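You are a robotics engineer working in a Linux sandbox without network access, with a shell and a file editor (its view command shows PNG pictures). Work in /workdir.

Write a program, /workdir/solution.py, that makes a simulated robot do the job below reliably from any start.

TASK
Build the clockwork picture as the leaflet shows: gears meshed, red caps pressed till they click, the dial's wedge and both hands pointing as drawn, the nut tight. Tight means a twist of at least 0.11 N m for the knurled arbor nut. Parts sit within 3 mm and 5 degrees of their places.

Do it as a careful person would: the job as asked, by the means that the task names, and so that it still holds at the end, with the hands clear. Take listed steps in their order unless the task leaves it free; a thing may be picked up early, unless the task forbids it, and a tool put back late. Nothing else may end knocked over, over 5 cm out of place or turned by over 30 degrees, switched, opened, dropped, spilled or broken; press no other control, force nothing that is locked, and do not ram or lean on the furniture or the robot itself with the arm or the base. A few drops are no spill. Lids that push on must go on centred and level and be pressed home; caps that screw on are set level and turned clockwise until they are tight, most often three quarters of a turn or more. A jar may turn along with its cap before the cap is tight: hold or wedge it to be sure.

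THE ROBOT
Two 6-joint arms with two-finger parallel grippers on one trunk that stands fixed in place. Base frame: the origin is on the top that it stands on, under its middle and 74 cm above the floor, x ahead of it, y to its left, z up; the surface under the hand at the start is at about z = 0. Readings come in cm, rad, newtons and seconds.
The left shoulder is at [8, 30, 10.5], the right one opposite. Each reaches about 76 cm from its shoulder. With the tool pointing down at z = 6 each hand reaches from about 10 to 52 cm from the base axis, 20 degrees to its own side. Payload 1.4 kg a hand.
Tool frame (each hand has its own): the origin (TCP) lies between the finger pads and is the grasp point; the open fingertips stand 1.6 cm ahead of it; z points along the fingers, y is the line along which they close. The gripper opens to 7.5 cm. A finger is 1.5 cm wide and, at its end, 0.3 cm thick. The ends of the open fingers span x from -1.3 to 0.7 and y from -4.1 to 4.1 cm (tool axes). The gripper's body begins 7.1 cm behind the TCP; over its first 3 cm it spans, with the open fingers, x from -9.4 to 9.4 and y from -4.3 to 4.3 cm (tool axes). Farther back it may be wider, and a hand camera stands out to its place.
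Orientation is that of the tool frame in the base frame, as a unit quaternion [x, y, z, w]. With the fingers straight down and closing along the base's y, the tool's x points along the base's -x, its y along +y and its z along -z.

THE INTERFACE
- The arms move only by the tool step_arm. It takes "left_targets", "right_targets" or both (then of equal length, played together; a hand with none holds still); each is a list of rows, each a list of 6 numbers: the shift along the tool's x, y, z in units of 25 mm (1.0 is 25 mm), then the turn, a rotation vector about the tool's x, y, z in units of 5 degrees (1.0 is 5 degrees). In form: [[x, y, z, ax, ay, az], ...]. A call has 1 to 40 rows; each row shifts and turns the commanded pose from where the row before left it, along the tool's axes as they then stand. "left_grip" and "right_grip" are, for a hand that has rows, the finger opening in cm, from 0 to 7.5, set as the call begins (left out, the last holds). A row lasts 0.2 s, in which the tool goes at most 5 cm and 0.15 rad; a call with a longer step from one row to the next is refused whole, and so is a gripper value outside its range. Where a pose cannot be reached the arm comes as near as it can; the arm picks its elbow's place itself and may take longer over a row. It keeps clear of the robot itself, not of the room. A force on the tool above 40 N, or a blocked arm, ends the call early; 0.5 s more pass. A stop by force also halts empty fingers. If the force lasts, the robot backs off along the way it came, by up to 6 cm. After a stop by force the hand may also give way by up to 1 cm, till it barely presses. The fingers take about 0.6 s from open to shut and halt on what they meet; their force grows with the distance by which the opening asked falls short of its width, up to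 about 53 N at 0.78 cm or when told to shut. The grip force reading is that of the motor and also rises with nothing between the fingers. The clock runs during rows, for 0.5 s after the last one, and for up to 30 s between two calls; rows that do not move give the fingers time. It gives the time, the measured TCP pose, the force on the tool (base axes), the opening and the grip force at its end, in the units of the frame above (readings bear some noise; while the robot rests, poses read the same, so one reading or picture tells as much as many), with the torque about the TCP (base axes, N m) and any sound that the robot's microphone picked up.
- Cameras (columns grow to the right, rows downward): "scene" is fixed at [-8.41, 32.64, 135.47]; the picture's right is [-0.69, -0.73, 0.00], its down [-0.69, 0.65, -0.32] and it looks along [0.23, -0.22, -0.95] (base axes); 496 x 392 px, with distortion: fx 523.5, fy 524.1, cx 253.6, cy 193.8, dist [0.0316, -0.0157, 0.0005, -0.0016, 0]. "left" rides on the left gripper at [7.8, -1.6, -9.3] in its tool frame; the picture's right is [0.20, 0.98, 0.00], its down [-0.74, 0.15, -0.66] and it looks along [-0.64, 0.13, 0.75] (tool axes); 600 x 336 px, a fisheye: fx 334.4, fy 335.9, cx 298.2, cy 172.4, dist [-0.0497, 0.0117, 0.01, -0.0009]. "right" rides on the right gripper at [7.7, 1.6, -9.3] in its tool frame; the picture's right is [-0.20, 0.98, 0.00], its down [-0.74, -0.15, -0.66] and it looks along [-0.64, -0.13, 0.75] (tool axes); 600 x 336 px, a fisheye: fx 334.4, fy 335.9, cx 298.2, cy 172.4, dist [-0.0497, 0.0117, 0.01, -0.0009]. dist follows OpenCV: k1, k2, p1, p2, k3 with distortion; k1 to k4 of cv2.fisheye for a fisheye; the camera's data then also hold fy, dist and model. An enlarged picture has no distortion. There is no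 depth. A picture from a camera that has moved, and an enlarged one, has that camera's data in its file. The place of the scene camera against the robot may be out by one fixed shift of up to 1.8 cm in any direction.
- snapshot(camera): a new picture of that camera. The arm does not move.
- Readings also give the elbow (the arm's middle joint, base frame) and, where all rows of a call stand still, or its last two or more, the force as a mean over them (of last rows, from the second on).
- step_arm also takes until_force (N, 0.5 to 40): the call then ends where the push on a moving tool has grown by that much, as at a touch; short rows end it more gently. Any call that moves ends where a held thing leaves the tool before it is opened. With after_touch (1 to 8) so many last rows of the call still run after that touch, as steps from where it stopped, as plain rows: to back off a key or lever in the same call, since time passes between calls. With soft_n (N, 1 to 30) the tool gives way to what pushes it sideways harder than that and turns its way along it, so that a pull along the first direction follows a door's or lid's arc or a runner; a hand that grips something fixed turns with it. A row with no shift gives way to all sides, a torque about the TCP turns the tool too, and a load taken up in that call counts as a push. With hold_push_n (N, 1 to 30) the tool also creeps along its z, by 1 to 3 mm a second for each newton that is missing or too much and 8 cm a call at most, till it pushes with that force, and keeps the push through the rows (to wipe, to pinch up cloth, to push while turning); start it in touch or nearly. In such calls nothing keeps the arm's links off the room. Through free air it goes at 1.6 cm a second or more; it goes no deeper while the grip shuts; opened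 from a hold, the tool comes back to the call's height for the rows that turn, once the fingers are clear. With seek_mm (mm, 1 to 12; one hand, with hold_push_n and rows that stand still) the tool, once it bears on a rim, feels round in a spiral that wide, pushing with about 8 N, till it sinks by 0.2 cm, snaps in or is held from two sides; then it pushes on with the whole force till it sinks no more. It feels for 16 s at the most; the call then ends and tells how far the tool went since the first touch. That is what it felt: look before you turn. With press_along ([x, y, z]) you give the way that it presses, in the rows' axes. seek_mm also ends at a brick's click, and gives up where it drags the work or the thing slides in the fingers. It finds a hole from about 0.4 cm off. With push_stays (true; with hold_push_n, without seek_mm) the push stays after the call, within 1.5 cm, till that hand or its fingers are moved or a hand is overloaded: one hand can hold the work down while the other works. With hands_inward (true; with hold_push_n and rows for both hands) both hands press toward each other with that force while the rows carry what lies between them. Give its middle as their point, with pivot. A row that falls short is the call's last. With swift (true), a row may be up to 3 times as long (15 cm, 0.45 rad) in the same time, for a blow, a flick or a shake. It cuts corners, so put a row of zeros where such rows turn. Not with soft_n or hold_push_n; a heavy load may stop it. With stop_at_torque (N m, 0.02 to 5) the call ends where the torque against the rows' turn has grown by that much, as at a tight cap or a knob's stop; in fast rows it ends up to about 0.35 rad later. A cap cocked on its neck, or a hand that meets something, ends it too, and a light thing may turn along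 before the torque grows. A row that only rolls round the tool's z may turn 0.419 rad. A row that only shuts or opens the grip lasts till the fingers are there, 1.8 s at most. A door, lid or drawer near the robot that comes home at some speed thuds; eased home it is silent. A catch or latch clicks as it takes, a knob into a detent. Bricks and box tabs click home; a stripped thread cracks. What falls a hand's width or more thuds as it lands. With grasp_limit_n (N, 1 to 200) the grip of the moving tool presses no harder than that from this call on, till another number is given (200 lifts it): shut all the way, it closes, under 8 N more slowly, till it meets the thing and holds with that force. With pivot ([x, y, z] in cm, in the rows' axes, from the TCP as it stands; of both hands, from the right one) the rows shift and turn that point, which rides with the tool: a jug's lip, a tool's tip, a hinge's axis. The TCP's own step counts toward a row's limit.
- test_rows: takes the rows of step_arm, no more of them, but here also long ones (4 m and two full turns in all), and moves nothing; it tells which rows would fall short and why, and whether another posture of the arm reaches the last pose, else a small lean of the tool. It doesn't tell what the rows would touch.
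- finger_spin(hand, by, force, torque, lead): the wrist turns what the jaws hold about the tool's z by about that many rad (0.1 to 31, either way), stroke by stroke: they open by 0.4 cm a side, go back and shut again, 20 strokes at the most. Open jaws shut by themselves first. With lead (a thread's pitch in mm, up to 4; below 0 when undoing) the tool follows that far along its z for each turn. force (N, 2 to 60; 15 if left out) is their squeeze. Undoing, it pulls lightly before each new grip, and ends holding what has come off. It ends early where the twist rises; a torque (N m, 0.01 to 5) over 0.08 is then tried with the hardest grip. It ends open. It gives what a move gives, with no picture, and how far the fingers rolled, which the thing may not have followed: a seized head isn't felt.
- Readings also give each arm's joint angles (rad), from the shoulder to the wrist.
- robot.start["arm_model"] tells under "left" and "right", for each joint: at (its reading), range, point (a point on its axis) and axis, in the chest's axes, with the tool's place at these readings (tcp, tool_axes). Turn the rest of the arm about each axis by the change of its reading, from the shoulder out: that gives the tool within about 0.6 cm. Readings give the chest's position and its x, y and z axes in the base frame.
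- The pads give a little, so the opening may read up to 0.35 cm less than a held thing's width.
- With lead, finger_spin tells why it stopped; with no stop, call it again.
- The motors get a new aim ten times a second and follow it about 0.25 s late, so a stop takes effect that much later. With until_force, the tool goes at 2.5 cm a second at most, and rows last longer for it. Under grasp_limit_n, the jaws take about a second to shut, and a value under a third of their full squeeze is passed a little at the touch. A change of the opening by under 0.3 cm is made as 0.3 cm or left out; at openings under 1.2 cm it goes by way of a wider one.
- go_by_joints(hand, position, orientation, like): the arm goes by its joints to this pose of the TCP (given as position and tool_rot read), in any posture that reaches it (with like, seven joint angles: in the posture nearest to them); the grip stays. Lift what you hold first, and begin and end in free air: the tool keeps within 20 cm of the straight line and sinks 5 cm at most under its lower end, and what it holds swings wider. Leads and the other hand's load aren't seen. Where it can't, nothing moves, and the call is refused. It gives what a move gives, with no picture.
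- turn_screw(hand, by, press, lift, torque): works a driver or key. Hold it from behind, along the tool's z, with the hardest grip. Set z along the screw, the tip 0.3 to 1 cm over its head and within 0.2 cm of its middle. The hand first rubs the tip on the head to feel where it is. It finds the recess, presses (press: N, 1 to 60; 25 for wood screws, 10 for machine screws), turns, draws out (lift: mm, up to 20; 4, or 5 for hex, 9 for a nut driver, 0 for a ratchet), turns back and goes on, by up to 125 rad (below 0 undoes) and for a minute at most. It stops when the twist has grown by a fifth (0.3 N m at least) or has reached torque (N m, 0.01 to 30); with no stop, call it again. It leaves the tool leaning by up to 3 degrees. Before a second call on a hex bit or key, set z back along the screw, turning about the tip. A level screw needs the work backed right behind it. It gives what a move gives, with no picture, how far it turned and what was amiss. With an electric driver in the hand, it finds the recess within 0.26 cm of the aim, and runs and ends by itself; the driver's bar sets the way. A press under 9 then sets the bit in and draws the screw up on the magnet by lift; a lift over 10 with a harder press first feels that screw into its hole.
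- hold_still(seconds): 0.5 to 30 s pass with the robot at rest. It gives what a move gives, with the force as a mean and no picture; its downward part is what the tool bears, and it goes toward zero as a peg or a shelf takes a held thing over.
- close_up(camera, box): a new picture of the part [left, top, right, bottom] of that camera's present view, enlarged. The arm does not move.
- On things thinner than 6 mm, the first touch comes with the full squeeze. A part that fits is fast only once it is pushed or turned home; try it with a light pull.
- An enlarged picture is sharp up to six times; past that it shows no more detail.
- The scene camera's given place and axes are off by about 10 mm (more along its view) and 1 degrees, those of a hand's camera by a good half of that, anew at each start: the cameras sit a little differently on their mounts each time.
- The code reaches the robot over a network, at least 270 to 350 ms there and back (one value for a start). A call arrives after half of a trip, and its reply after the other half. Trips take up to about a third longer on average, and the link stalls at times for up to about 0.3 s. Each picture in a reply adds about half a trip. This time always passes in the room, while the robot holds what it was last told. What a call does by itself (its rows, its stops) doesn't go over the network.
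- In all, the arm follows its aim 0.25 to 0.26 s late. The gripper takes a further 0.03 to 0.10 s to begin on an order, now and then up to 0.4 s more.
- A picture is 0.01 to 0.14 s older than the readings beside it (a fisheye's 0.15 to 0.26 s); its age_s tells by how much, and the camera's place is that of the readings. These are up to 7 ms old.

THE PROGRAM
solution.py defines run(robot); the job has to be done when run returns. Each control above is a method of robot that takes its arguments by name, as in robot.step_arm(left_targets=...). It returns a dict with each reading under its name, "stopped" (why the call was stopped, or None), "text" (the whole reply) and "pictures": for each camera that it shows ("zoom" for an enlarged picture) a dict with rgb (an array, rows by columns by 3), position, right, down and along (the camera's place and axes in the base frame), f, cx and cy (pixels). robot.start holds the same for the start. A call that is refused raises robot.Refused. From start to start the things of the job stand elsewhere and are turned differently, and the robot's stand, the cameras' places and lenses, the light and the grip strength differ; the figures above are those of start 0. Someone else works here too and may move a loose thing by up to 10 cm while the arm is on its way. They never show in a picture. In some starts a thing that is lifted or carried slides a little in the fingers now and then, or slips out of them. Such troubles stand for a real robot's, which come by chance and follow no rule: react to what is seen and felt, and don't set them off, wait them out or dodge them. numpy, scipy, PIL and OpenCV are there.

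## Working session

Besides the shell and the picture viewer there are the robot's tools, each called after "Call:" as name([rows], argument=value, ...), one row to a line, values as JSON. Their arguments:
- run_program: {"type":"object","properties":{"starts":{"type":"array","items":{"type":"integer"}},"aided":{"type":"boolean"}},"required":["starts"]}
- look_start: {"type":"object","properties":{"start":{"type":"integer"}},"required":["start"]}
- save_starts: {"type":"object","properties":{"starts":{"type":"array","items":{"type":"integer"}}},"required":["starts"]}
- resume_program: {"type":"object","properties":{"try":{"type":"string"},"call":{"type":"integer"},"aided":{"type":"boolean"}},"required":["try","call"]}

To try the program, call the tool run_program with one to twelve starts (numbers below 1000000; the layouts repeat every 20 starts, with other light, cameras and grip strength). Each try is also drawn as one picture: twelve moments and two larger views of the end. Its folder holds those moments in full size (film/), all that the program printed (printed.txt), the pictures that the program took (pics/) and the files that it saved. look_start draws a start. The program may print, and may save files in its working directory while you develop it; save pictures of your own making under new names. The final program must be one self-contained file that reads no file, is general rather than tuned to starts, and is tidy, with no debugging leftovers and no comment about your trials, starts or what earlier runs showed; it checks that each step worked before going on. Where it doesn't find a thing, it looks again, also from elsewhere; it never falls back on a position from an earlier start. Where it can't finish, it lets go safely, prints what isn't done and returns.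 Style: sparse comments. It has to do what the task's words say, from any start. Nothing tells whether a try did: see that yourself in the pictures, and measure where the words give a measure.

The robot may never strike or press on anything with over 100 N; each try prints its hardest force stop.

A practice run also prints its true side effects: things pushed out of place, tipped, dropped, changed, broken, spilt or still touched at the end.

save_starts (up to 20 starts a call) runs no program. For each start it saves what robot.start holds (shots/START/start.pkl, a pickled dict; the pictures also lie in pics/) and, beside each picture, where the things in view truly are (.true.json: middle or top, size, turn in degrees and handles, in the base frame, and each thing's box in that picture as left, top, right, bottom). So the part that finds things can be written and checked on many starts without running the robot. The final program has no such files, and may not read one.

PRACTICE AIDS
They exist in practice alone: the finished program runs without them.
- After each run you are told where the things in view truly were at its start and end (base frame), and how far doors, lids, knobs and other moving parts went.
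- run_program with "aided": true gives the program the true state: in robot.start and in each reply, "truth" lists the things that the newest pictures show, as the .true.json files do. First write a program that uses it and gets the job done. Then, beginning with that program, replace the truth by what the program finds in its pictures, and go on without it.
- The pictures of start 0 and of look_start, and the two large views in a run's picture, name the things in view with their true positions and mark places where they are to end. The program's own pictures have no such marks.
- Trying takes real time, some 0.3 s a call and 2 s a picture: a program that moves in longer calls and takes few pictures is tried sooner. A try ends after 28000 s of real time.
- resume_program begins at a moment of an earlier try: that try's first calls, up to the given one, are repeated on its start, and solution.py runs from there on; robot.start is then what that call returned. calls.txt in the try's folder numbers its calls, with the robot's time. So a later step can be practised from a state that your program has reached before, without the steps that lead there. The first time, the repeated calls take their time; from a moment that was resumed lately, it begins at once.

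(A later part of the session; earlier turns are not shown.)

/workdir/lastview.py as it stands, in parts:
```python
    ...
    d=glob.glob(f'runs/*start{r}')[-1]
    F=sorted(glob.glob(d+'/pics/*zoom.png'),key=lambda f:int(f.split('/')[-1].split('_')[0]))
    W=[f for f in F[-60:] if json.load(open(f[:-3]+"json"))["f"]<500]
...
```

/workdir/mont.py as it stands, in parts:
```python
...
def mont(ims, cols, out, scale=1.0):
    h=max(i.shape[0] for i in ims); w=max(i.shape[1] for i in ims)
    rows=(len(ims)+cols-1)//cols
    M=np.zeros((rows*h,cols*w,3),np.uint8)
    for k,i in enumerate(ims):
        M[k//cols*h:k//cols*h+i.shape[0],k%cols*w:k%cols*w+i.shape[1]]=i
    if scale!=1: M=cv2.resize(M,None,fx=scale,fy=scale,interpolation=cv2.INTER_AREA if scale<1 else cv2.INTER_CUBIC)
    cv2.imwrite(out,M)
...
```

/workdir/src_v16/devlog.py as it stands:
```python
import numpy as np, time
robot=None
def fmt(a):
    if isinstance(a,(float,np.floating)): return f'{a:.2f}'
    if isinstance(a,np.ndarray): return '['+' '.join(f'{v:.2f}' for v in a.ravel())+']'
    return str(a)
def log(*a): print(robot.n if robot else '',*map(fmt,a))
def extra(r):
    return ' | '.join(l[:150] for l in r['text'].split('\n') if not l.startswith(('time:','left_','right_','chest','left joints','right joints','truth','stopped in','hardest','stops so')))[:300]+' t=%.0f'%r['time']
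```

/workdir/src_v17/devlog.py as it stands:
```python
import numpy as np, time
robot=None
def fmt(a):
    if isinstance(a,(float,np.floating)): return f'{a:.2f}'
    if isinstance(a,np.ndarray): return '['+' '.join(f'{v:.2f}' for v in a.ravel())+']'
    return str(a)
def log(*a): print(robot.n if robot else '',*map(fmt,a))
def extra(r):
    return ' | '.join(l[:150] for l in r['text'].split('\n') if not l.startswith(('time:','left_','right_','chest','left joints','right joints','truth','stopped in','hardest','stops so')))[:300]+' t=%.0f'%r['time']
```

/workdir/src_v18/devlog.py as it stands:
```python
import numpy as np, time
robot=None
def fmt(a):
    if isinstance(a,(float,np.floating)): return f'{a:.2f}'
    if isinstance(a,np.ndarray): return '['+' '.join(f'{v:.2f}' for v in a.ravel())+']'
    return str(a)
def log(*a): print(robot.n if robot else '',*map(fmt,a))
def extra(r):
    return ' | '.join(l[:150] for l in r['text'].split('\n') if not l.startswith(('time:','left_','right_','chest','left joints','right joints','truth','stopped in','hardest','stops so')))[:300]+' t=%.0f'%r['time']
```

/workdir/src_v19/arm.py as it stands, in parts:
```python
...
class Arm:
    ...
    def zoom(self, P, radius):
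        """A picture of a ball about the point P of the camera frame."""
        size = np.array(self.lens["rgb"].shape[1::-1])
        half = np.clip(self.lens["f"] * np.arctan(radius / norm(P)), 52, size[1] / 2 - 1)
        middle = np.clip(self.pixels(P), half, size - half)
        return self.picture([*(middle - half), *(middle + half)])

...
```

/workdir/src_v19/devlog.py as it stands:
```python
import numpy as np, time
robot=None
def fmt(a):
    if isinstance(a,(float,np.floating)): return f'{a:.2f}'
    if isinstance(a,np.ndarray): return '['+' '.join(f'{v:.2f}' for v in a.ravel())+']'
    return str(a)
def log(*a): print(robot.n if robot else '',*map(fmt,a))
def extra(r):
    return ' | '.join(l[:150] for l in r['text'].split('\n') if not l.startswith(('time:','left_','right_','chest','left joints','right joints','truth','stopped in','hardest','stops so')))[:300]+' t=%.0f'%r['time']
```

```bash
cd /workdir && cat src/bench.py src/arm.py
```

```text
from search import *

GOOD = 0.55
CARRY_HEIGHT, EMPTY_HEIGHT = 8.6, 10.5
WALL_DISTANCE = 64.0
AHEAD = np.array([29.0, 0.0, 0.0])
SLATE_BOX = [110, 10, 490, 250]


class Part:
    def __init__(self, kind, pose):
        self.kind, self.pose = kind, pose
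        self.in_hand = None

    @property
    def middle(self):
        return apply(self.pose, [0, 0, self.kind.height / 2])

    @property
    def tilt(self):
        return angle(self.pose[:3, 2], UP)


class Bench:
    """What is known of the table: the slate, the loose parts, the fitted parts and the free places."""

    def __init__(self, robot):
        self.left, self.right = self.arms = Arm(robot, "left"), Arm(robot, "right")
        self.slate = None
        self.loose, self.fitted, self.floor = [], [], {}
        self.doubt = np.diag([(1.3 * DEG) ** 2] * 12 + [0.0] * 3)

    def learn(self, arm, seen):
        """Takes in the slate as a camera sees it; a sighting far from all before means that it was moved."""
        self.doubt += np.diag([(0.05 * DEG) ** 2] * 12 + [1e-3, 1e-3, 1e-6])
        if self.slate is None or not self.update(arm, seen, 60):
            found = arm.eye @ seen
            self.slate = frame(rot_z(heading(found[:3, 0])), [*found[:2, 3], SLATE_TOP])
            self.doubt[12:, 12:] += np.diag([25, 25, 0.1])
            self.update(arm, seen, np.inf)

    def update(self, arm, seen, limit):
        """A Kalman step on the joints' offsets and the slate's place, unless the surprise is over the limit."""
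        state = np.r_[self.left.offsets, self.right.offsets, self.slate[:2, 3], heading(self.slate[:3, 0])]
        first = 6 * self.arms.index(arm)

        def miss(x):
            sighted = frame(rot_z(x[14]), [*x[12:14], SLATE_TOP]) @ inv(arm.mount @ seen)
            modelled = arm.corrected(x[first:first + 6])
            return np.r_[sighted[:3, 3] - modelled[:3, 3], rotvec(sighted[:3, :3] @ modelled[:3, :3].T)]

        error = miss(state)
        J = np.array([miss(state + step) - error for step in 1e-4 * np.eye(15)]).T / 1e-4
        weight = np.linalg.inv(J @ self.doubt @ J.T + np.diag([0.2] * 3 + [0.5 * DEG] * 3) ** 2)
        log("surprise", error @ weight @ error)
        if error @ weight @ error > limit:
            return False
        gain = self.doubt @ J.T @ weight
        state -= gain @ error
        self.doubt -= gain @ J @ self.doubt
        log("learn", arm.side, error[:3], error[3:] / DEG, "->", miss(state)[:3], miss(state)[3:] / DEG, state[first:first + 6] / DEG, state[12:14], state[14] / DEG)
        self.slate = frame(rot_z(state[14]), [*state[12:14], SLATE_TOP])
        for each, offsets in zip(self.arms, (state[:6], state[6:12])):
            each.offsets, each.tool = offsets, each.corrected(offsets)
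        return True

    def cover(self, arm, slate):
        """What hides the slate, which is given in the camera frame."""
        poses = [(slate @ p.pose, p) for p in self.fitted] + [(inv(arm.eye) @ p.pose, p) for p in self.loose]
        return screen(arm.solids() + [(T, piece) for T, p in poses if norm(T[:3, 3]) < 35 for piece in p.kind.solids])

    def cover_of(self, arm, part, slate=None):
        """What hides a part: the gripper, and on the slate the posts and the parts above it."""
        if slate is None:
            return screen(arm.solids(False))
        T, level = inv(arm.eye) @ slate, (inv(slate) @ part.pose)[2, 3]
        above = [(T @ p.pose, piece) for p in self.fitted if p.pose[2, 3] > level + 0.4 for piece in p.kind.solids]
        return screen(arm.solids(False) + above + [(T, piece) for piece in POSTS if part.kind is not CAP])

    def sight(self, arm, last=None):
        """The slate's pose as this arm's camera has it from where it is."""
        view = arm.picture(SLATE_BOX)
        T = inv(arm.eye) @ (self.slate if last is None else last)
        hidden = self.cover(arm, T)
        found = fit(view, SLATE, T, (5, 3, 2, 2), hidden, limit=900)
        if last is None or found.score < 0.7:
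            seeds = [view.edge_map(T[2, 3]).search(SLATE, shifted(T, [0, 0, d]), 2, hidden) for d in (-0.5, 0, 0.5)]
            for seed in leading(seeds, 2):
                other = fit(view, SLATE, seed.T, (9, 6, 4, 3, 2, 2), self.cover(arm, seed.T), limit=900)
                found = best_of(found, other)
        log("sight", found.score, found.count, gap(found.T, T)[0])
        if found.score < GOOD or found.count < 40:
            found = Overview(arm).slate()
            log("sight wide", found.score, found.count)
            if found.score < 0.5 or found.count < 40:
                raise Astray(arm)
            last = None
        if last is None:
            self.learn(arm, found.T)
        return arm.eye @ found.T

    def other(self, arm):
        return self.right if arm is self.left else self.left

    def stand_back(self, arm):
        if gap(arm.tool, arm.parked)[0] > 2:
            arm.travel(arm.parked, height=EMPTY_HEIGHT)

    def make_way(self, arm):
        self.stand_back(self.other(arm))

    def face_slate(self, arm, short, azimuth, height, roll, grip):
        """Brings a hand toward the slate, short of its middle and off to one side."""
        self.make_way(arm)
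        aim = (AHEAD if self.slate is None else self.slate[:3, 3]) - arm.chain.base
        T = arm.chain.pose(np.clip(norm(aim[:2]) - short, 20, 36), heading(aim) + arm.way * azimuth * DEG, height,
                           arm.way * roll * DEG)
        arm.travel(arm.raised(T, height), height=EMPTY_HEIGHT, grip=grip)

    def find_slate(self, arm):
        """Looks at the slate from several sides, which also shows how the arm's joints are out."""
        sightings = 0
        for station in ((14, 7, 16, 0), (9, 27, 12, -70), (11, -10, 12, 45),
                        (16, -13, 16, 0), (16, 32, 16, 0), (16, 67, 16, 0)):
            self.face_slate(arm, *station, grip=0 if arm.measured else 7.5)
            if not arm.measured:
                arm.measured = arm.find_fingers()
                arm.grip(0)
            picture = Overview(arm)
            found = picture.slate()
            log("slate", found.score, found.count)
            if arm.measured and found.score > 0.5 and found.count > 120:
                self.learn(arm, found.T)
                sightings += 1
            if sightings == 3:
                return
        if not sightings:
            raise Setback("the slate was not found")

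    def on_slate(self, points, margin=0.0):
        return (np.abs(apply(inv(self.slate), points)[..., :2]) < np.array([13.5, 8.5]) + margin).all(-1)

    def everything(self):
        return self.loose + [Part(p.kind, self.slate @ p.pose) for p in self.fitted]

    def missing(self, kind):
        return sum(p.kind is kind for p in self.loose + self.fitted) < (len(AXLES) if kind is CAP else 1)

    def remember(self, kind, pose):
        part = Part(kind, pose)
        self.loose = [p for p in self.loose if (p.kind is not kind or kind is CAP)
                      and norm(p.middle - part.middle) > (1.5 if p.kind is kind else 0.8)] + [part]
        return part

    def is_fitted(self, part):
        gaps = [apply(self.slate, p.middle) - part.middle for p in self.fitted if p.kind is part.kind]
        return any(norm(d) < 1.2 or norm(d) < 2 and abs(d[2]) < 0.6 for d in gaps)

    def identify(self, arm, picture, kind, spot):
        """The part of this kind that lies near the spot, if there is one."""
        found, view = Fit(None), picture.view
        if kind.large:
            found = locate(view, kind, picture.eye, spot, 1.5, picture.hidden)
            log("wide", kind.name, spot, found.score, found.count)
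            if found.score < 0.37:
                return None
            spot = Part(kind, picture.eye @ found.T).middle
        if found.score < 0.68:
            view = arm.zoom(apply(inv(picture.eye), spot), kind.radius + 1)
            found = locate(view, kind, picture.eye, spot, 0.8, picture.hidden)
        part = Part(kind, picture.eye @ found.T)
        log("scan", kind.name, spot, found.score, found.count, part.pose[:3, 3], part.tilt / DEG)
        sure = found.score > GOOD and found.count > (65 if kind.large else 35)
        if part.middle[0] > self.back + 4:
            sure = sure and found.score > 0.68 and not (kind.large and part.tilt > 25 * DEG)
        return part if sure and has_colour(arm, view, kind, found.T) and not self.is_fitted(part) else None

    def scan(self, arm, kinds, thorough, tried):
        """Takes a wide picture and looks closely at each place where one of these parts may lie."""
        picture = Overview(arm)
        self.floor.update(picture.floor())
        eye = picture.eye[:3, 3]
        proposals = [(kind, spot) for kind in kinds for spot in picture.spots(
            kind, kind.colour, 0.25 if thorough else 0.4 if kind.large else 0.55)[:8 if kind is CAP else 4]]
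        proposals += [(kind, spot) for kind in kinds if thorough or kind.large
                      for spot in picture.spots(kind, "busy", 0.35)[:6]]
        for kind, spot in proposals:
            if self.on_slate(spot, -0.5):
                spot = eye + (spot - eye) * (eye[2] - 2.5) / (eye[2] - spot[2])
            doubted = [p for p in self.loose if thorough and kind.large and p.kind.large]
            known = any(norm((p.middle - spot)[:2]) < (p.kind.radius if p.kind.large and not (
                kind is CAP and self.on_slate(spot)) else 1.3) for p in self.everything() if p not in doubted)
            distance = min(norm(spot - a.chain.base) for a in self.arms)
            if known or not (self.missing(kind) or kind is CAP) or not 11 < distance < 54 or norm(spot) < 10:
                continue
            if self.on_slate(spot) and not thorough or sum(k is kind and norm(p - spot) < 1.5 for k, p in tried) > 1:
                continue
            part = self.identify(arm, picture, kind, spot)
            if part:
                self.remember(kind, part.pose)
            elif not picture.hidden(apply(inv(picture.eye), spot + ring(kind.radius, 6) @ np.eye(2, 3))).any():
                tried.append((kind, spot))

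    @property
    def back(self):
        """The x of the slate's farthest corner, behind which the leaflet stands."""
        return apply(self.slate, box(27, 17) @ np.eye(2, 3))[:, 0].max()

    @property
    def wall(self):
        """The y beyond which the room's side wall may stand."""
        return self.slate[1, 3] - WALL_DISTANCE

    def watch(self, arm, radius, azimuth, roll):
        """Brings the camera over the table, short of the wall."""
        azimuth = max(azimuth, np.arcsin(np.clip((self.wall + 12 - arm.chain.base[1]) / radius, -1, 1)))
        arm.travel(arm.chain.pose(radius, azimuth, 14, roll), height=EMPTY_HEIGHT, grip=0)

    def survey(self, arm, kinds, roll=90, shift=0, thorough=False):
        way, tried = arm.way, []
        self.make_way(arm)
        for azimuth in np.arange(-55, 70, 17) + shift:
            self.watch(arm, 28 if roll else 24, way * azimuth * DEG, way * roll * DEG)
            self.scan(arm, kinds, thorough, tried)
            some, every = any(p.kind in kinds for p in self.loose), not any(map(self.missing, kinds))
            if (some if thorough else every and azimuth > 0) or arm.tool[1, 3] < self.wall + 13:
                return

    def hunt(self, kind, near=None):
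        """Finds a loose part of this kind: round the place where it was last, then all over the table."""
        def found():
            return [p for p in self.loose if p.kind is kind]

        arms = self.arms if kind in GEARS.values() else self.arms[::-1]
        if near is not None:
            arm = min(self.arms, key=lambda a: norm(near - a.chain.base))
            radius, azimuth, tried = norm((near - arm.chain.base)[:2]), heading(near - arm.chain.base), []
            self.make_way(arm)
            for side in (-1, 1, 0):
                if not found():
                    at = np.clip(radius, 20, 31) if side else np.clip(radius - 7, 16, 25)
                    self.watch(arm, at, azimuth - side * 9 / at, side * 80 * DEG)
                    self.scan(arm, [kind], True, tried)
        for roll, shift in ((90, 8), (0, -5), (-90, 30)):
            for arm in arms:
                if not found():
                    self.survey(arm, [kind], roll, shift, True)
        if not found():
            raise Hopeless(f"no loose {kind.name} was found")
from parts import *

REAL_JOINTS = [0, 1, 3, 4, 5, 6]
STILL = [0.0] * 6
WIDE = [75, 0, 525, 168]
# Points on the left gripper, and how far the robot keeps each from the axis of that arm's base.
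BULGES = np.array([[9.5, -2.2, -5.7], [9.6, -1.6, -10.7], [-1.7, 3.4, -4.2], [-2.1, -1.7, -4.2]])
KEEP_OFF = np.array([5.9, 7.3, 9.8, 11.4])
ELBOW, LEAST_BEND = 2, 0.66


class Setback(Exception):
    """A step did not work out."""


class Hopeless(Setback):
    """It is of no use to try again."""


class Astray(Setback):
    """An arm does not see the slate where it was."""

    def __init__(self, arm):
        super().__init__("the slate is not where it was")
        self.arm = arm


class Chain:
    """Kinematics of one arm; all methods also take stacks of poses."""

    def __init__(self, start, side):
        model, chest = start["arm_model"][side], np.array(start["chest position"])
        self.at, self.range, axes, points = (np.array(model[key], float)[REAL_JOINTS]
                                             for key in ("at", "range", "axis", "point"))
        self.axes, self.points = unit(axes), points + chest
        self.range[ELBOW, 0] = LEAST_BEND
        self.base = self.points[0] * [1, 1, 0]
        self.home = frame(Rotation.from_matrix(np.array(model["tool_axes"]).T).as_matrix(), model["tcp"] + chest)
        self.twists = np.zeros((6, 4, 4))
        self.twists[:, :3, :3] = np.cross(np.eye(3), self.axes[:, None])
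        self.twists[:, :3, 3] = np.cross(self.points, self.axes)

    def forward(self, q):
        T, screws = np.eye(4), []
        for i, twist in enumerate(self.twists):
            a = (q[..., i] - self.at[i])[..., None, None]
            T = T @ (np.eye(4) + np.sin(a) * twist + (1 - np.cos(a)) * (twist @ twist))
            screws.append((T[..., :3, :3] @ self.axes[i], T[..., :3, :3] @ self.points[i] + T[..., :3, 3]))
        T = T @ self.home
        return T, np.stack([np.concatenate([np.cross(w, T[..., :3, 3] - p), 20 * w], -1) for w, p in screws], -1)

    def solve(self, T):
        """Joint angles for the poses T and how far (rad) they stay inside their ranges."""
        azimuth = np.arctan2(T[..., 1, 3] - self.base[1], T[..., 0, 3] - self.base[0])
        yaw = np.arctan2(-T[..., 0, 1] - T[..., 1, 0], T[..., 1, 1] - T[..., 0, 0])
        q = self.at + azimuth[..., None] * np.eye(6)[0] * self.axes[0, 2]
        q[..., 5] += wrap(yaw - azimuth) * np.sign(self.axes[5, 2])
        for _ in range(14):
            now, J = self.forward(q)
            spin = 10 * np.cross(now[..., :3, :3], T[..., :3, :3], axis=-2).sum(-1)
            error = np.concatenate([T[..., :3, 3] - now[..., :3, 3], spin], -1)[..., None]
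            Jt = np.swapaxes(J, -1, -2)
            step = np.linalg.solve(Jt @ J + 0.2 * np.eye(6), Jt @ error)[..., 0]
            q = q + step / np.maximum(1, np.abs(step).max(-1, keepdims=True) / 0.5)
            if np.abs(error).max() < 1e-3:
                break
        slack = np.minimum(q - self.range[:, 0], self.range[:, 1] - q).min(-1)
        return q, np.where(np.abs(error).max((-1, -2)) < 0.02, slack, -1.0)

    def polar(self, T):
        """A pose as radius, azimuth, height, roll and two leans about the arm's own base."""
        p = T[:3, 3] - self.base
        M = rot_z(-heading(p)) @ T[:3, :3] @ DOWN
        lean = turn_onto(UP, M[:, 2])
        return np.r_[norm(p[:2]), heading(p), p[2], heading(lean.T @ M[:, 0]), rotvec(lean)[:2]]

    def pose(self, radius, azimuth, height, roll=0.0, lean_x=0.0, lean_y=0.0):
        R = rot_z(azimuth)
        return frame(R @ rot([lean_x, lean_y, 0]) @ rot_z(roll) @ DOWN, self.base + R @ [radius, 0, height])


class Arm:
    def __init__(self, robot, side):
        self.robot, self.side, self.way = robot, side, 1 if side == "left" else -1
        self.chain = Chain(robot.start, side)
        self.parked = self.chain.pose(21, 0.3 * self.way, 13)
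        self.offsets, self.heard = np.zeros(6), ""
        self.note(robot.start)
        self.lens = lens = robot.start["pictures"][side]
        axes = Rotation.from_matrix(np.c_[lens["right"], lens["down"], lens["along"]]).as_matrix()
        self.mount = inv(self.reading) @ frame(axes, lens["position"])
        self.load, self.measured, self.white = None, False, np.ones(3)

    def note(self, reply):
        value = {key[len(self.side) + 1:]: v for key, v in reply.items() if key.startswith(self.side + "_")}
        self.reading = frame(Rotation.from_quat(value["tool_rot"]).as_matrix(), value["position"])
        self.joints = np.array(value["joint angles"])[REAL_JOINTS]
        self.opening = value["opening"]
        self.force = np.array(value.get("mean force", value["contact_force"]))
        self.reply, self.heard = reply, self.heard + str(reply.get("heard") or "")
        self.tool = self.corrected(self.offsets)
        return reply

    def corrected(self, offsets):
        """The tool's pose if each joint truly stands off its reading by these offsets."""
        read, true = self.chain.forward(np.array([self.joints, self.joints + offsets]))[0]
        return true @ inv(read) @ self.reading

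    @property
    def eye(self):
        return self.tool @ self.mount

    def clearance(self, T):
        """How far the gripper is from being halted at the column or the foot of its own arm."""
        x, y, z = np.moveaxis(T[..., :3, :3] @ (BULGES * [1, self.way, 1]).T
                              + (T[..., :3, 3] - self.chain.base)[..., None], -2, 0)
        column = norm([x, y, np.maximum(0, z - 9.05)], axis=0)
        foot = norm([x - 1.8, np.maximum(0, np.abs(y) - 8.9), np.maximum(0, z - 6.1)], axis=0) + 5.55
        return (np.minimum(column, foot) - KEEP_OFF).min(-1)

    def slack(self, T):
        """How far the poses T are inside what the arm can do, in rad of a joint; below 0 they are not."""
        q, slack = self.chain.solve(T)
        q = q - self.offsets
        inside = np.minimum(q - self.chain.range[:, 0], self.chain.range[:, 1] - q).min(-1)
        return np.where(slack > -1, np.minimum(inside, 0.04 * (self.clearance(T) - 0.5)), -1.0)

    def raised(self, T, height, radii=(0, np.inf)):
        """The pose T at another height, leaning or shifted outward as far as the arm needs."""
        radius, azimuth, _, roll, lean_x, lean_y = self.chain.polar(T)
        radius = np.clip(radius, *radii)
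        changes = sorted(itertools.product(range(16), np.arange(0, max(0.1, 21 - radius), 1.0)), key=sum)
        poses = np.array([self.chain.pose(radius + out, azimuth, height, roll, lean_x * (1 - k / 16),
                                          lean_y - 3 * k * DEG) for k, out in changes])
        return poses[np.minimum(self.slack(poses), 0.04).argmax()]

    def travel(self, *stops, height, **options):
        """Goes up to the height, across neither too near nor too far out, and down through the stops."""
        up = [self.raised(self.tool, height)] if self.tool[2, 3] < height - 0.3 else []
        over = self.raised(stops[0], max(height, stops[0][2, 3]))
        ends = up[0] if up else self.tool, over
        far = 39 if gap(*ends)[1] > 25 * DEG else np.inf
        across = [self.raised(T, T[2, 3], (19, far)) for T in ends if not 18 < self.chain.polar(T)[0] < far + 1]
        return self.move(*up, *across, over, *stops, **options)

    def rows(self, stops, stride):
        """Rows through the given tool poses, on arcs round the base."""
        path = [self.tool]
        for T in stops:
            a, b = self.chain.polar(path[-1]), self.chain.polar(T)
            d = b - a
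            length = norm([d[0], d[1] * max(a[0], b[0]), d[2]])
            n = int(max(length / stride, (abs(d[1] + d[3]) + norm(d[4:])) / 0.11)) + 1
            path += [self.chain.pose(*(a + d * k / n)) for k in range(1, n + 1)]
        path = np.array(path)
        q, slack = self.chain.solve(path)
        known = np.flatnonzero(slack > -1)
        fixes = self.chain.forward(q - self.offsets)[0] @ np.linalg.inv(self.chain.forward(q)[0])
        fixes = fixes[known[np.abs(known - np.arange(len(path))[:, None]).argmin(axis=1)]]
        path = fixes @ path
        steps = np.linalg.inv(path[:-1]) @ path[1:]
        return np.c_[steps[:, :3, 3] / 2.5, rotvec(steps[:, :3, :3]) / (5 * DEG)].tolist()

    def step(self, rows, grip=None, **options):
        if grip is not None:
            options[self.side + "_grip"] = float(grip)
        self.note(self.robot.step_arm(**{self.side + "_targets": rows}, **options))
        log("   step", self.side, len(rows), self.tool[:3, 3], "F", self.force, self.opening, (self.reply["stopped"] or "").split(";")[0].replace("the force on the tool changed by as much as was asked", "touch"), extra(self.reply))
        return self.reply

    def bend(self):
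        """Brings the arm back by its joints once the elbow is too straight to follow rows."""
        _, azimuth, _, roll = self.chain.polar(self.tool)[:4]
        T = self.chain.pose(38, azimuth, 16, np.clip(roll, -1.7, 1.7), 0, -10 * DEG)
        self.note(self.robot.go_by_joints(hand=self.side, position=T[:3, 3].tolist(),
                                          orientation=Rotation.from_matrix(T[:3, :3]).as_quat().tolist(),
                                          like=np.insert(self.chain.solve(T)[0], ELBOW, 0).tolist()))

    def move(self, *stops, grip=None, stride=3.0, **options):
        if self.joints[ELBOW] < LEAST_BEND / 3:
            self.bend()
            raise Setback("the arm was stretched too far")
        rows = self.rows(stops, stride) + [STILL]
        for k in range(0, len(rows), 40):
            reply = self.step(rows[k:k + 40], grip, **options)
            if "would meet" in reply["text"]:
                out = (self.tool[:3, 3] - self.chain.base) * [1, 1, 0]
                self.step(self.rows([shifted(self.tool, 4 * (UP + np.sign(24 - norm(out)) * unit(out)))], 1.0))
                raise Setback("the hand is too near the robot itself")
            if reply["stopped"]:
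                return False
        return True

    def grip(self, opening, **options):
        self.step([STILL] * 4, opening, **options)

    def solids(self, load=True):
        """The gripper, and what it holds, in the camera frame."""
        tool = inv(self.mount)
        out = [(tool, PALM)] + [(tool @ frame(p=(0, side * self.opening / 2, 0)), piece)
                                for side, pieces in FINGERS.items() for piece in pieces]
        if load and self.load:
            out += [(tool @ self.load.in_hand, piece) for piece in self.load.kind.solids]
        return out

    def pixels(self, P):
        """Where points in the camera frame lie in the fisheye picture."""
        off = norm(P[..., :2], axis=-1, keepdims=True)
        a = np.arctan2(off, P[..., 2:])
        a = a * np.polyval([*self.lens["dist"][::-1], 1], a * a)
        return P[..., :2] / (off + 1e-9) * a * [self.lens["f"], self.lens["fy"]] + [self.lens["cx"], self.lens["cy"]]

    def sees(self, P, margin=12):
        uv = self.pixels(P)
        return ((uv > margin) & (uv < np.array(self.lens["rgb"].shape[1::-1]) - margin)).all(-1)

    def picture(self, frame_box):
        return View(self.robot.close_up(camera=self.side, box=[float(v) for v in frame_box])["pictures"]["zoom"])

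    def zoom(self, P, radius):
        """A picture of a ball about the point P of the camera frame."""
        size = np.array(self.lens["rgb"].shape[1::-1])
        half = np.clip(self.lens["f"] * np.arctan(radius / norm(P)), 52, size[1] / 2 - 1)
        middle = np.clip(self.pixels(P), half, size - half)
        return self.picture([*(middle - half), *(middle + half)])

    def find_fingers(self):
        """Corrects the camera's place on the gripper from a picture of the open fingers."""
        view, shape, given = self.picture([150, 100, 450, 230]), finger_shape(self.opening), inv(self.mount)
        edges = EdgeMap(view, 3)
        seeds = [edges.search(shape, shifted(given, [0, 0, dz]), 1.5) for dz in np.arange(-1.5, 1.6, 0.2)]
        prior = given, np.diag([1, 1, 1, 3e4, 3e4, 3e4])
        best = best_of(*(fit(view, shape, seed.T, (8, 5, 4, 3), prior=prior) for seed in leading(seeds, 4)))
        log("fingers", best.score, (inv(best.T) - self.mount)[:3, 3])
        if best.score > 0.65:
            self.mount = inv(best.T)
        return best.score > 0.65
```

```bash
cd /workdir && d=runs/028_start9018; ls $d; wc -l $d/calls.txt; head -3 $d/calls.txt; grep -v "close_up" $d/calls.txt | cut -c1-160 | sed -n 1,400p | awk '{printf "%s | ", $0} END {print ""}' | cut -c1-9000; cat tape.py; cat o_rep.py
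```

```text
calls.txt
film
film.png
pics
printed.txt
solution.py
697 runs/028_start9018/calls.txt
1 2.3 s step_arm
2 5.6 s step_arm
3 6.0 s close_up
1 2.3 s step_arm | 2 5.6 s step_arm | 4 8.3 s step_arm | 6 11.8 s step_arm | 8 16.6 s step_arm | 10 20.6 s step_arm | 11 24.7 s step_arm | 13 27.4 s step_arm | 15 31.3 s step_arm | 17 36.0 s step_arm | 19 41.9 s step_arm | 20 45.8 s step_arm | 23 52.8 s step_arm | 27 59.1 s step_arm | 29 63.1 s step_arm | 33 68.2 s step_arm | 35 73.3 s step_arm | 36 77.2 s step_arm | 45 85.1 s step_arm | 47 87.7 s step_arm | 50 91.2 s step_arm | 54 95.4 s step_arm | 56 100.4 s step_arm | 57 102.7 s step_arm | 59 105.1 s step_arm | 61 107.9 s step_arm | 62 109.8 s step_arm | 63 111.5 s step_arm | 65 116.2 s step_arm | 68 119.5 s step_arm | 71 123.1 s step_arm | 74 126.8 s step_arm | 77 130.2 s step_arm | 80 148.7 s step_arm | 83 152.3 s step_arm | 86 155.7 s step_arm | 89 160.8 s step_arm | 92 163.9 s step_arm | 93 165.8 s step_arm | 96 171.6 s step_arm | 98 174.0 s step_arm | 100 176.9 s step_arm | 101 178.8 s step_arm | 102 180.5 s step_arm | 104 185.6 s step_arm | 107 189.1 s step_arm | 110 194.2 s step_arm | 113 197.3 s step_arm | 114 199.2 s step_arm | 117 203.4 s step_arm | 119 205.8 s step_arm | 121 208.6 s step_arm | 122 210.5 s step_arm | 123 212.2 s step_arm | 125 216.3 s step_arm | 128 219.5 s step_arm | 131 224.6 s step_arm | 134 227.7 s step_arm | 135 229.6 s step_arm | 138 235.6 s step_arm | 140 237.9 s step_arm | 142 240.7 s step_arm | 143 242.6 s step_arm | 144 244.3 s step_arm | 146 249.6 s step_arm | 149 252.7 s step_arm | 152 257.4 s step_arm | 155 260.4 s step_arm | 156 262.3 s step_arm | 159 269.4 s step_arm | 161 271.7 s step_arm | 163 274.6 s step_arm | 164 276.4 s step_arm | 165 278.1 s step_arm | 167 282.1 s step_arm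 | 168 284.5 s step_arm | 170 289.0 s step_arm | 172 291.4 s step_arm | 174 294.2 s step_arm | 175 296.1 s step_arm | 176 297.8 s step_arm | 178 302.5 s step_arm | 181 305.7 s step_arm | 184 310.6 s step_arm | 187 314.0 s step_arm | 188 315.9 s step_arm | 191 324.9 s step_arm | 193 327.1 s step_arm | 194 329.2 s step_arm | 195 338.4 s step_arm | 196 339.9 s step_arm | 197 343.4 s step_arm | 199 347.9 s step_arm | 200 354.6 s step_arm | 202 357.3 s step_arm | 204 360.1 s step_arm | 205 362.0 s step_arm | 206 363.7 s step_arm | 208 369.4 s step_arm | 211 372.9 s step_arm | 214 376.2 s step_arm | 217 379.4 s step_arm | 218 382.6 s step_arm | 219 384.5 s step_arm | 220 388.0 s step_arm | 221 393.5 s step_arm | 223 396.1 s step_arm | 225 398.8 s step_arm | 226 400.7 s step_arm | 227 402.4 s step_arm | 229 407.9 s step_arm | 232 410.9 s step_arm | 235 414.1 s step_arm | 236 417.3 s step_arm | 237 419.1 s step_arm | 238 421.0 s step_arm | 239 426.9 s step_arm | 240 431.6 s step_arm | 242 434.3 s step_arm | 244 437.0 s step_arm | 245 439.0 s step_arm | 246 440.6 s step_arm | 248 444.3 s step_arm | 251 447.8 s step_arm | 254 451.1 s step_arm | 257 454.4 s step_arm | 258 457.1 s step_arm | 259 459.0 s step_arm | 260 462.6 s step_arm | 261 465.8 s step_arm | 263 468.6 s step_arm | 265 471.3 s step_arm | 266 472.6 s step_arm | 267 474.5 s step_arm | 268 479.8 s step_arm | 270 482.3 s step_arm | 272 485.0 s step_arm | 273 486.8 s step_arm | 274 488.5 s step_arm | 276 490.5 s step_arm | 277 494.8 s step_arm | 279 497.3 s step_arm | 281 499.9 s step_arm | 282 501.1 s step_arm | 283 503.0 s step_arm | 284 508.1 s step_arm | 293 519.2 s step_arm | 295 521.8 s step_arm | 297 524.9 s step_arm | 298 526.2 s step_arm | 299 527.5 s step_arm | 300 529.4 s step_arm | 301 531.1 s step_arm | 303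 537.1 s step_arm | 306 541.0 s step_arm | 307 543.3 s step_arm | 308 545.2 s step_arm | 309 547.1 s step_arm | 310 551.2 s step_arm | 312 553.8 s step_arm | 314 556.5 s step_arm | 315 558.4 s step_arm | 316 560.2 s step_arm | 318 568.5 s step_arm | 321 571.8 s step_arm | 324 575.1 s step_arm | 327 578.0 s step_arm | 330 581.5 s step_arm | 333 584.8 s step_arm | 334 586.6 s step_arm | 335 588.5 s step_arm | 336 597.6 s step_arm | 337 598.9 s step_arm | 346 608.6 s step_arm | 348 611.0 s step_arm | 350 614.0 s step_arm | 351 615.9 s step_arm | 352 617.6 s step_arm | 354 624.4 s step_arm | 357 628.0 s step_arm | 358 631.2 s step_arm | 359 632.9 s step_arm | 360 634.8 s step_arm | 361 638.5 s step_arm | 363 641.1 s step_arm | 365 643.8 s step_arm | 366 645.6 s step_arm | 367 647.3 s step_arm | 369 654.8 s step_arm | 372 658.8 s step_arm | 373 661.6 s step_arm | 374 663.4 s step_arm | 375 665.3 s step_arm | 376 669.7 s step_arm | 378 672.5 s step_arm | 380 675.2 s step_arm | 381 677.1 s step_arm | 382 678.8 s step_arm | 384 683.6 s step_arm | 387 687.0 s step_arm | 390 690.3 s step_arm | 393 693.6 s step_arm | 396 697.0 s step_arm | 399 700.5 s step_arm | 402 704.2 s step_arm | 405 707.5 s step_arm | 406 709.4 s step_arm | 407 712.4 s step_arm | 414 718.5 s step_arm | 421 724.9 s step_arm | 430 732.5 s step_arm | 436 738.0 s step_arm | 441 742.6 s step_arm | 447 750.9 s step_arm | 448 754.4 s step_arm | 455 760.9 s step_arm | 464 768.5 s step_arm | 471 774.9 s step_arm | 474 778.4 s step_arm | 478 782.7 s step_arm | 481 786.0 s step_arm | 486 791.0 s step_arm | 491 799.9 s step_arm | 492 803.8 s step_arm | 499 810.4 s step_arm | 507 817.7 s step_arm | 514 824.1 s step_arm | 521 830.5 s step_arm | 528 836.6 s step_arm | 537 844.1 s step_arm | 545 851.2 s step_arm | 546 855.1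 s step_arm | 557 864.3 s step_arm | 566 872.1 s step_arm | 574 879.1 s step_arm | 580 884.7 s step_arm | 585 889.5 s step_arm | 592 895.8 s step_arm | 599 901.9 s step_arm | 605 908.1 s step_arm | 606 913.8 s step_arm | 614 920.7 s step_arm | 622 927.6 s step_arm | 632 935.9 s step_arm | 642 946.5 s step_arm | 643 952.1 s step_arm | 650 958.4 s step_arm | 658 965.8 s step_arm | 664 971.4 s step_arm | 670 977.2 s step_arm | 676 982.9 s step_arm | 683 989.3 s step_arm | 690 995.6 s step_arm | 697 1004.1 s step_arm | 
import pickle,time,sys,cv2,numpy as np
def pack(r):
    r=dict(r)
    if 'pictures' in r: r['pictures']={k:{**p,'rgb':cv2.imencode('.png',p['rgb'],[cv2.IMWRITE_PNG_COMPRESSION,1])[1]} for k,p in r['pictures'].items()}
    return r
def unpack(r):
    r=dict(r)
    if 'pictures' in r: r['pictures']={k:{**p,'rgb':cv2.imdecode(p['rgb'],cv2.IMREAD_COLOR)} for k,p in r['pictures'].items()}
    return r
class Tape:
    def __init__(s,robot):
        s.robot=robot; s.start=robot.start; s.Refused=robot.Refused; s.f=open('tape.pkl','wb'); s.n=0; s.last=robot.start; s.truth=robot.start.get('truth')
        pickle.dump(('start',{},pack(s.start)),s.f)
    def __getattr__(s,name):
        def call(**kw):
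            try: r=getattr(s.robot,name)(**kw)
            except s.Refused as e:
                pickle.dump((name,kw,{'refused':str(e)}),s.f); s.n+=1; raise
            s.n+=1; s.last=r; s.truth=r.get('truth',s.truth); pickle.dump((name,kw,pack(r)),s.f); s.f.flush(); return r
        return call
def read(run):
    import glob
    out=[]
    with open(glob.glob(f'/workdir/runs/{run}*/tape.pkl')[0] if '_' not in run else f'/workdir/runs/{run}/tape.pkl','rb') as f:
        while True:
            try: out.append(pickle.load(f))
            except (EOFError,pickle.UnpicklingError): return out
class Done(BaseException): pass
class Replay:
    class Refused(Exception): pass
    def __init__(s,run,stop=10**9):
        s.calls=read(run); s.start=unpack(s.calls[0][2]); s.n=0; s.stop=stop; s.truth=s.start.get('truth'); s.last=s.start
    def __getattr__(s,name):
        def call(**kw):
            s.n+=1
            if s.n>=len(s.calls) or s.n>s.stop: raise Done('end')
            if s.calls[s.n][0]!=name: raise Done(f'diverged at {s.n}: {name} vs {s.calls[s.n][0]}')
            r=s.calls[s.n][2]
            if 'refused' in r: raise s.Refused(r['refused'])
            s.last=r; s.truth=r.get('truth',s.truth); return unpack(r)
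        return call
import sys,io; src=sys.argv[1]; sys.path[:0]=['/workdir',src]
from tape import *
import devlog, job
run,hi=sys.argv[2],int(sys.argv[3])
mode=int(run.split('start')[-1])//1000; K=job.KINDS
only={1:K[:5],2:[job.CAP],3:K[6:],4:[job.NUT]}.get(mode,K); job.STEPS=[s for s in job.STEPS if s[0] in only]
robot=Replay(run,hi); devlog.robot=robot
try: job.run(robot)
except Done as e: print(e)
```

```bash
cd /workdir && cat src/parts.py; cat mont.py pics.py
```

```text
from fit import *

# Lengths are in cm. The slate's frame lies in its painted face, x toward the arbor's end, y toward 12 o'clock.
SLATE_TOP = 1.6
FACE = (25.8, 15.805)
AXLES = {"brass": (-8.996, -1.196), "silver": (-4.797, -4.141), "copper": (-1.325, -1.230),
         "black": (2.645, 0.214), "blue": (5.453, -2.313)}
ARBOR = (9.196, 4.300)
PIN_TOP, ARBOR_TOP = 2.44, 3.6
MOSAICS = {
    (-12.150, 7.193): ".x.x.xx...xxxxx x.x.x.xxx..xxx. xx.xxxxxxxxxxxx xx.xxxx..xxxxxx .xxx.xxxxxxxxxx",
    (-3.381, -4.975): "xx.x.xxx ..xxx... xx.xxxx.",
    (5.387, -2.129): "..x.x.xxxx .xxxxxxxxx xxxx.xxx.. xxxxxxxxxx x.xx.xxxx. xx..xx.xxx ...xxxx.xx",
}
LIGHTER = unit(np.ones(3))
GREENER = unit(np.array([-1.0, 1.0, 0.0]))
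TIP = 1.6


def slate_shape(detailed):
    shape = Shape()
    shape.outline(box(*FACE), 0, step=0.2, colour=GREENER, wall=False, trim=0.1)
    if not detailed:
        return shape.done()
    for (x, y), pattern in MOSAICS.items():
        for j, row in enumerate(pattern.split()):
            for i in (i for i, mark in enumerate(row) if mark == "x"):
                shape.outline(box(0.489, 0.503, (x + 0.6965 * i, y - 0.7126 * j)), 0, step=0.5, colour=LIGHTER,
                              wall=False)
    layers = [(box(0.8, 0.8, ARBOR), 2.5), (ring(0.25, 20) + ARBOR, ARBOR_TOP)]
    shape.corners(box(0.8, 0.8, ARBOR), 0.1, 2.5, step=0.2)
    for at in map(np.array, AXLES.values()):
        shape.circle(0.7, 0.075, at, step=0.2)
        shape.barrel(0.4, 0.2, 1.6, at)
        shape.barrel(0.25, 1.8, 2.3, at)
        layers += [(ring(0.4, 20) + at, 1.6), (ring(0.25, 20) + at, 2.4)]
    shape.solid(layers, 13)
    return shape.done()


def finger_shape(opening):
    shape = Shape()
    for s in (-1, 1):
        y = s * opening / 2
        shape.line([0.55, y, TIP], [-0.57, y, TIP], 0.06)
        shape.line([-0.57, y, TIP], [-1.83, y - 0.035 * s, -0.4], 0.1)
        shape.line([0.60, y + 0.303 * s, 1.5], [0.53, y + 0.69 * s, -0.5], 0.08)
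        shape.line([0.52, y + 0.752 * s, -0.9], [0.45, y + 1.62 * s, -2.9], 0.12)
    return shape.done()


def finger_hulls(side):
    """One finger, with its inner face in the plane y = 0, as two convex pieces."""
    levels = [(TIP, -0.57, 0.32), (-0.9, -2.2, 0.78), (-7.2, -7.0, 3.6)]
    slices = [[(x, y * side, z) for x in (back, 0.6) for y in (0, thick)] for z, back, thick in levels]
    return [hull(np.array(a + b)) for a, b in zip(slices, slices[1:])]


POSTS = [prism(box(0.8, 0.8, ARBOR), 0, 2.5), prism(ring(0.25, 8) + ARBOR, 2.5, ARBOR_TOP)]
POSTS += [prism(ring(0.25, 8) + at, 0, PIN_TOP) for at in AXLES.values()]
FINGERS = {side: finger_hulls(side) for side in (-1, 1)}
PALM = prism(box(11.0, 13.0, (-3.5, 0)), -25.0, -6.8)


class Kind:
    """A sort of part, with its origin in the middle of its underside.

    The fingertips take it at height tip, where it is width wide; its looks repeat after a turn by period.
    """

    def __init__(self, name, shape, solids, colour, radius, height, width, tip, period):
        self.name, self.shape, self.solids, self.colour = name, shape.done(), solids, colour
        self.radius, self.height, self.width, self.tip, self.period = radius, height, width, tip, period
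        self.large = width > 3 or height > 1.5
        self.pointed = period > np.pi


def gear(name, teeth, colour, spoked=False):
    flank = [(0.15 * teeth + r, w) for r, w in ((-0.353, 0.251), (-0.132, 0.234), (0.038, 0.192), (0.256, 0.068))]
    tooth = np.array([(np.sqrt(r * r - w * w), s * w) for s in (-1, 1) for r, w in flank[::-s]])
    poly = np.vstack([tooth @ rot_z(2 * np.pi * k / teeth)[:2, :2].T for k in range(teeth)])
    radius, rim = flank[-1][0], 0.15 * teeth - 0.79
    shape = Shape()
    shape.outline(poly, 0.6, step=0.15)
    shape.outline(poly, 0, face=-1, step=0.3)
    shape.circle(0.9, 1.6, step=0.08)
    shape.circle(0.425, 1.6, hole=True, step=0.08)
    shape.barrel(0.9, 0.6, 1.6)
    if spoked:
        shape.circle(rim, 0.6, hole=True, step=0.2)
    shape.solid([(poly, 0.6)] + [(ring(rim, 40), 0)] * spoked + [(ring(0.9, 40), 1.6)], radius)
    solids = [prism(ring(radius + 0.1, 12), 0, 0.6), prism(ring(0.95, 8), 0.6, 1.6)]
    return Kind(name + " gear", shape, solids, colour, radius, 1.6, 1.8, 0.78, 2 * np.pi / teeth)


def cap():
    shape = Shape()
    shape.lathe([(0, 0), (0.797, 0), (0.797, 1.1), (0.5, 1.318), (0, 1.395)])
    shape.circle(0.28, 0, face=-1, hole=True, step=0.06)
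    return Kind("cap", shape, [prism(ring(0.85, 8), 0, 1.35)], "red", 0.8, 1.4, 1.6, 0.25, 0)


def dial():
    shape = Shape()
    shape.circle(2.88, 0.915, step=0.15)
    shape.circle(2.9, 0, face=-1, step=0.2)
    shape.barrel(2.9, 0, 0.9)
    shape.outline(box(0.87, 0.87)[::-1], 0.915, trim=0.05)
    for k in range(1, 12):
        mark = box(0.13, 0.4, (0, 2.5)) if k % 3 else box(0.25, 0.65, (0, 2.376))
        shape.outline(mark @ rot_z(k * np.pi / 6)[:2, :2].T, 0.915, step=0.14, colour=-LIGHTER, wall=False)
    wedge = np.array([[0, 1.78], [0.433, 2.69], [-0.433, 2.69]])
    shape.outline(wedge, 0.915, step=0.05, colour=-LIGHTER, wall=False, trim=0.05)
    shape.solid([(ring(2.9, 60), 0.9)], 2.9)
    return Kind("dial", shape, [prism(ring(3.0, 12), 0, 0.9)], "pale", 2.9, 0.9, 5.8, 0.2, 2 * np.pi)


def hand(name, colour, flank):
    blade = np.array([(s * x, y) for s in (1, -1) for x, y in flank[::s]])
    shape = Shape()
    shape.circle(0.88, 0.91, step=0.08)
    shape.circle(0.9, 0, face=-1, step=0.08)
    shape.barrel(0.9, 0, 0.88)
    shape.outline(box(0.878, 0.878)[::-1], 0.91, step=0.07, trim=0.04)
    shape.outline(blade, 0.213, step=0.08)
    shape.outline(blade, 0.01, face=-1, step=0.1)
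    shape.solid([(blade, 0.21), (ring(0.93, 60), 0.86)], 2.8)
    solids = [prism(ring(0.95, 8), 0, 0.9), prism(blade, 0, 0.22)]
    return Kind(name, shape, solids, colour, flank[-1][1], 0.9, 1.8, 0.25, 2 * np.pi)


def nut():
    poly = ring(1.25, 12, np.pi / 12)
    shape = Shape()
    shape.outline(poly, 1.2, step=0.1)
    shape.outline(poly, 0.3, face=-1, step=0.1)
    shape.corners(poly, 0.3, 1.2, step=0.25)
    shape.circle(0.28, 1.2, hole=True, step=0.06)
    shape.circle(0.28, 0, face=-1, hole=True, step=0.06)
    shape.circle(0.8, 0, face=-1, step=0.1)
    shape.barrel(0.8, 0, 0.3)
    shape.solid([(poly, 1.2)], 1.25)
    return Kind("nut", shape, [prism(poly, 0, 1.2)], "yellow", 1.25, 1.2, 2.41, 0.32, np.pi / 6)


SLATE, SLATE_BORDER = slate_shape(True), slate_shape(False)
GEARS = {"brass": gear("brass", 22, "yellow", True), "silver": gear("silver", 12, "pale"),
         "copper": gear("copper", 18, "copper", True), "black": gear("black", 10, "dark"),
         "blue": gear("blue", 15, "blue")}
CAP, DIAL, NUT = cap(), dial(), nut()
HOUR = hand("hour hand", "dark", [(0.244, 0.88), (0.516, 1.5), (0.01, 2.3)])
MINUTE = hand("minute hand", "blue", [(0.208, 0.88), (0.266, 1.8), (0.01, 2.755)])
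KINDS = [*GEARS.values(), CAP, DIAL, HOUR, MINUTE, NUT]
STEPS = [(GEARS[name], np.array([*at, 0.075])) for name, at in AXLES.items()]
STEPS += [(CAP, np.array([*at, 1.7])) for at in AXLES.values()]
STEPS += [(kind, np.array([*ARBOR, 0.9 * k])) for k, kind in enumerate((DIAL, HOUR, MINUTE, NUT))]
import sys, cv2, numpy as np
def mont(ims, cols, out, scale=1.0):
    h=max(i.shape[0] for i in ims); w=max(i.shape[1] for i in ims)
    rows=(len(ims)+cols-1)//cols
    M=np.zeros((rows*h,cols*w,3),np.uint8)
    for k,i in enumerate(ims):
        M[k//cols*h:k//cols*h+i.shape[0],k%cols*w:k%cols*w+i.shape[1]]=i
    if scale!=1: M=cv2.resize(M,None,fx=scale,fy=scale,interpolation=cv2.INTER_AREA if scale<1 else cv2.INTER_CUBIC)
    cv2.imwrite(out,M)
if __name__=='__main__':
    mont([cv2.imread(f) for f in sys.argv[4:]],int(sys.argv[2]),sys.argv[1],float(sys.argv[3]))
import sys; sys.path[:0]=['/workdir','/workdir/src']
from tape import *
from mont import mont
ims=[];cache={}
for a in sys.argv[3:]:
    run,ns=a.split(':')
    if run not in cache: cache={run:read(run)}
    for n in ns.split(','):
        r=unpack(cache[run][int(n)][2]); im=r['pictures']['zoom']['rgb'][...,::-1].copy()
        cv2.putText(im,run+':'+n,(5,20),0,.6,(0,0,255),2); ims.append(im)
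mont(ims,int(sys.argv[1]),'v/a.png',float(sys.argv[2]))
```

```bash
cd /workdir && d=runs/028_start9018; ls $d/pics | grep png | sort -n | wc -l; ls $d/pics | grep png | sort -n | sed -n '150,260p' | tr '\n' ' '; cat $d/pics/$(ls $d/pics | grep json | sort -n | sed -n 200p)
```

```text
446
337_zoom.png 339_zoom.png 345_zoom.png 347_zoom.png 348_zoom.png 355_zoom.png 357_zoom.png 361_zoom.png 363_zoom.png 364_zoom.png 366_zoom.png 367_zoom.png 369_zoom.png 370_zoom.png 373_zoom.png 374_zoom.png 376_zoom.png 377_zoom.png 383_zoom.png 384_zoom.png 385_zoom.png 386_zoom.png 387_zoom.png 388_zoom.png 389_zoom.png 390_zoom.png 393_zoom.png 395_zoom.png 399_zoom.png 401_zoom.png 402_zoom.png 408_zoom.png 411_zoom.png 415_zoom.png 417_zoom.png 418_zoom.png 424_zoom.png 426_zoom.png 431_zoom.png 433_zoom.png 434_zoom.png 436_zoom.png 437_zoom.png 439_zoom.png 440_zoom.png 442_zoom.png 443_zoom.png 445_zoom.png 446_zoom.png 448_zoom.png 449_zoom.png 451_zoom.png 452_zoom.png 457_zoom.png 458_zoom.png 459_zoom.png 460_zoom.png 461_zoom.png 462_zoom.png 464_zoom.png 465_zoom.png 466_zoom.png 467_zoom.png 468_zoom.png 469_zoom.png 471_zoom.png 472_zoom.png 473_zoom.png 474_zoom.png 475_zoom.png 476_zoom.png 477_zoom.png 478_zoom.png 480_zoom.png 481_zoom.png 482_zoom.png 483_zoom.png 484_zoom.png 486_zoom.png 487_zoom.png 488_zoom.png 489_zoom.png 491_zoom.png 492_zoom.png 493_zoom.png 494_zoom.png 495_zoom.png 499_zoom.png 500_zoom.png 501_zoom.png 502_zoom.png 503_zoom.png 504_zoom.png 506_zoom.png 507_zoom.png 508_zoom.png 509_zoom.png 510_zoom.png 511_zoom.png 512_zoom.png 513_zoom.png 515_zoom.png 516_zoom.png 517_zoom.png 518_zoom.png 519_zoom.png 520_zoom.png 522_zoom.png 523_zoom.png 525_zoom.png 526_zoom.png {"position": [23.71, 11.91, 16.12], "right": [0.5, 0.8647, 0.0473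], "down": [0.6741, -0.423, 0.6055], "along": [0.5436, -0.2709, -0.7944], "f": 1860.1, "cx": 291.5, "cy": 517.1, "age_s": 0.236}
```

```bash
cd /workdir && cat > cp.py <<'EOF'
import sys,glob,cv2,json,numpy as np
from mont import mont
def table(d):
    C=[int(l.split()[0]) for l in open(d+'/calls.txt') if 'close_up' in l]
    F=sorted(glob.glob(d+'/pics/*zoom.png'),key=lambda f:int(f.split('/')[-1].split('_')[0]))
    assert len(C)==len(F),(len(C),len(F))
    return dict(zip(C,F))
if __name__=='__main__':
    T=table('runs/'+sys.argv[1]); ims=[]
    for a in sys.argv[4:]:
        lo,hi=(a.split('-')*2)[:2]
        for n in range(int(lo),int(hi)+1):
            if n in T:
                im=cv2.imread(T[n]); k=int(sys.argv[3])/max(im.shape[:2]); im=cv2.resize(im,None,fx=k,fy=k,interpolation=cv2.INTER_AREA)
                cv2.putText(im,str(n),(5,20),0,.6,(0,255,255),2); ims.append(im)
    mont(ims,int(sys.argv[2]),'v/a.png')
EOF
python cp.py 028_start9018 6 260 262-333
```

```text
(no output)
```

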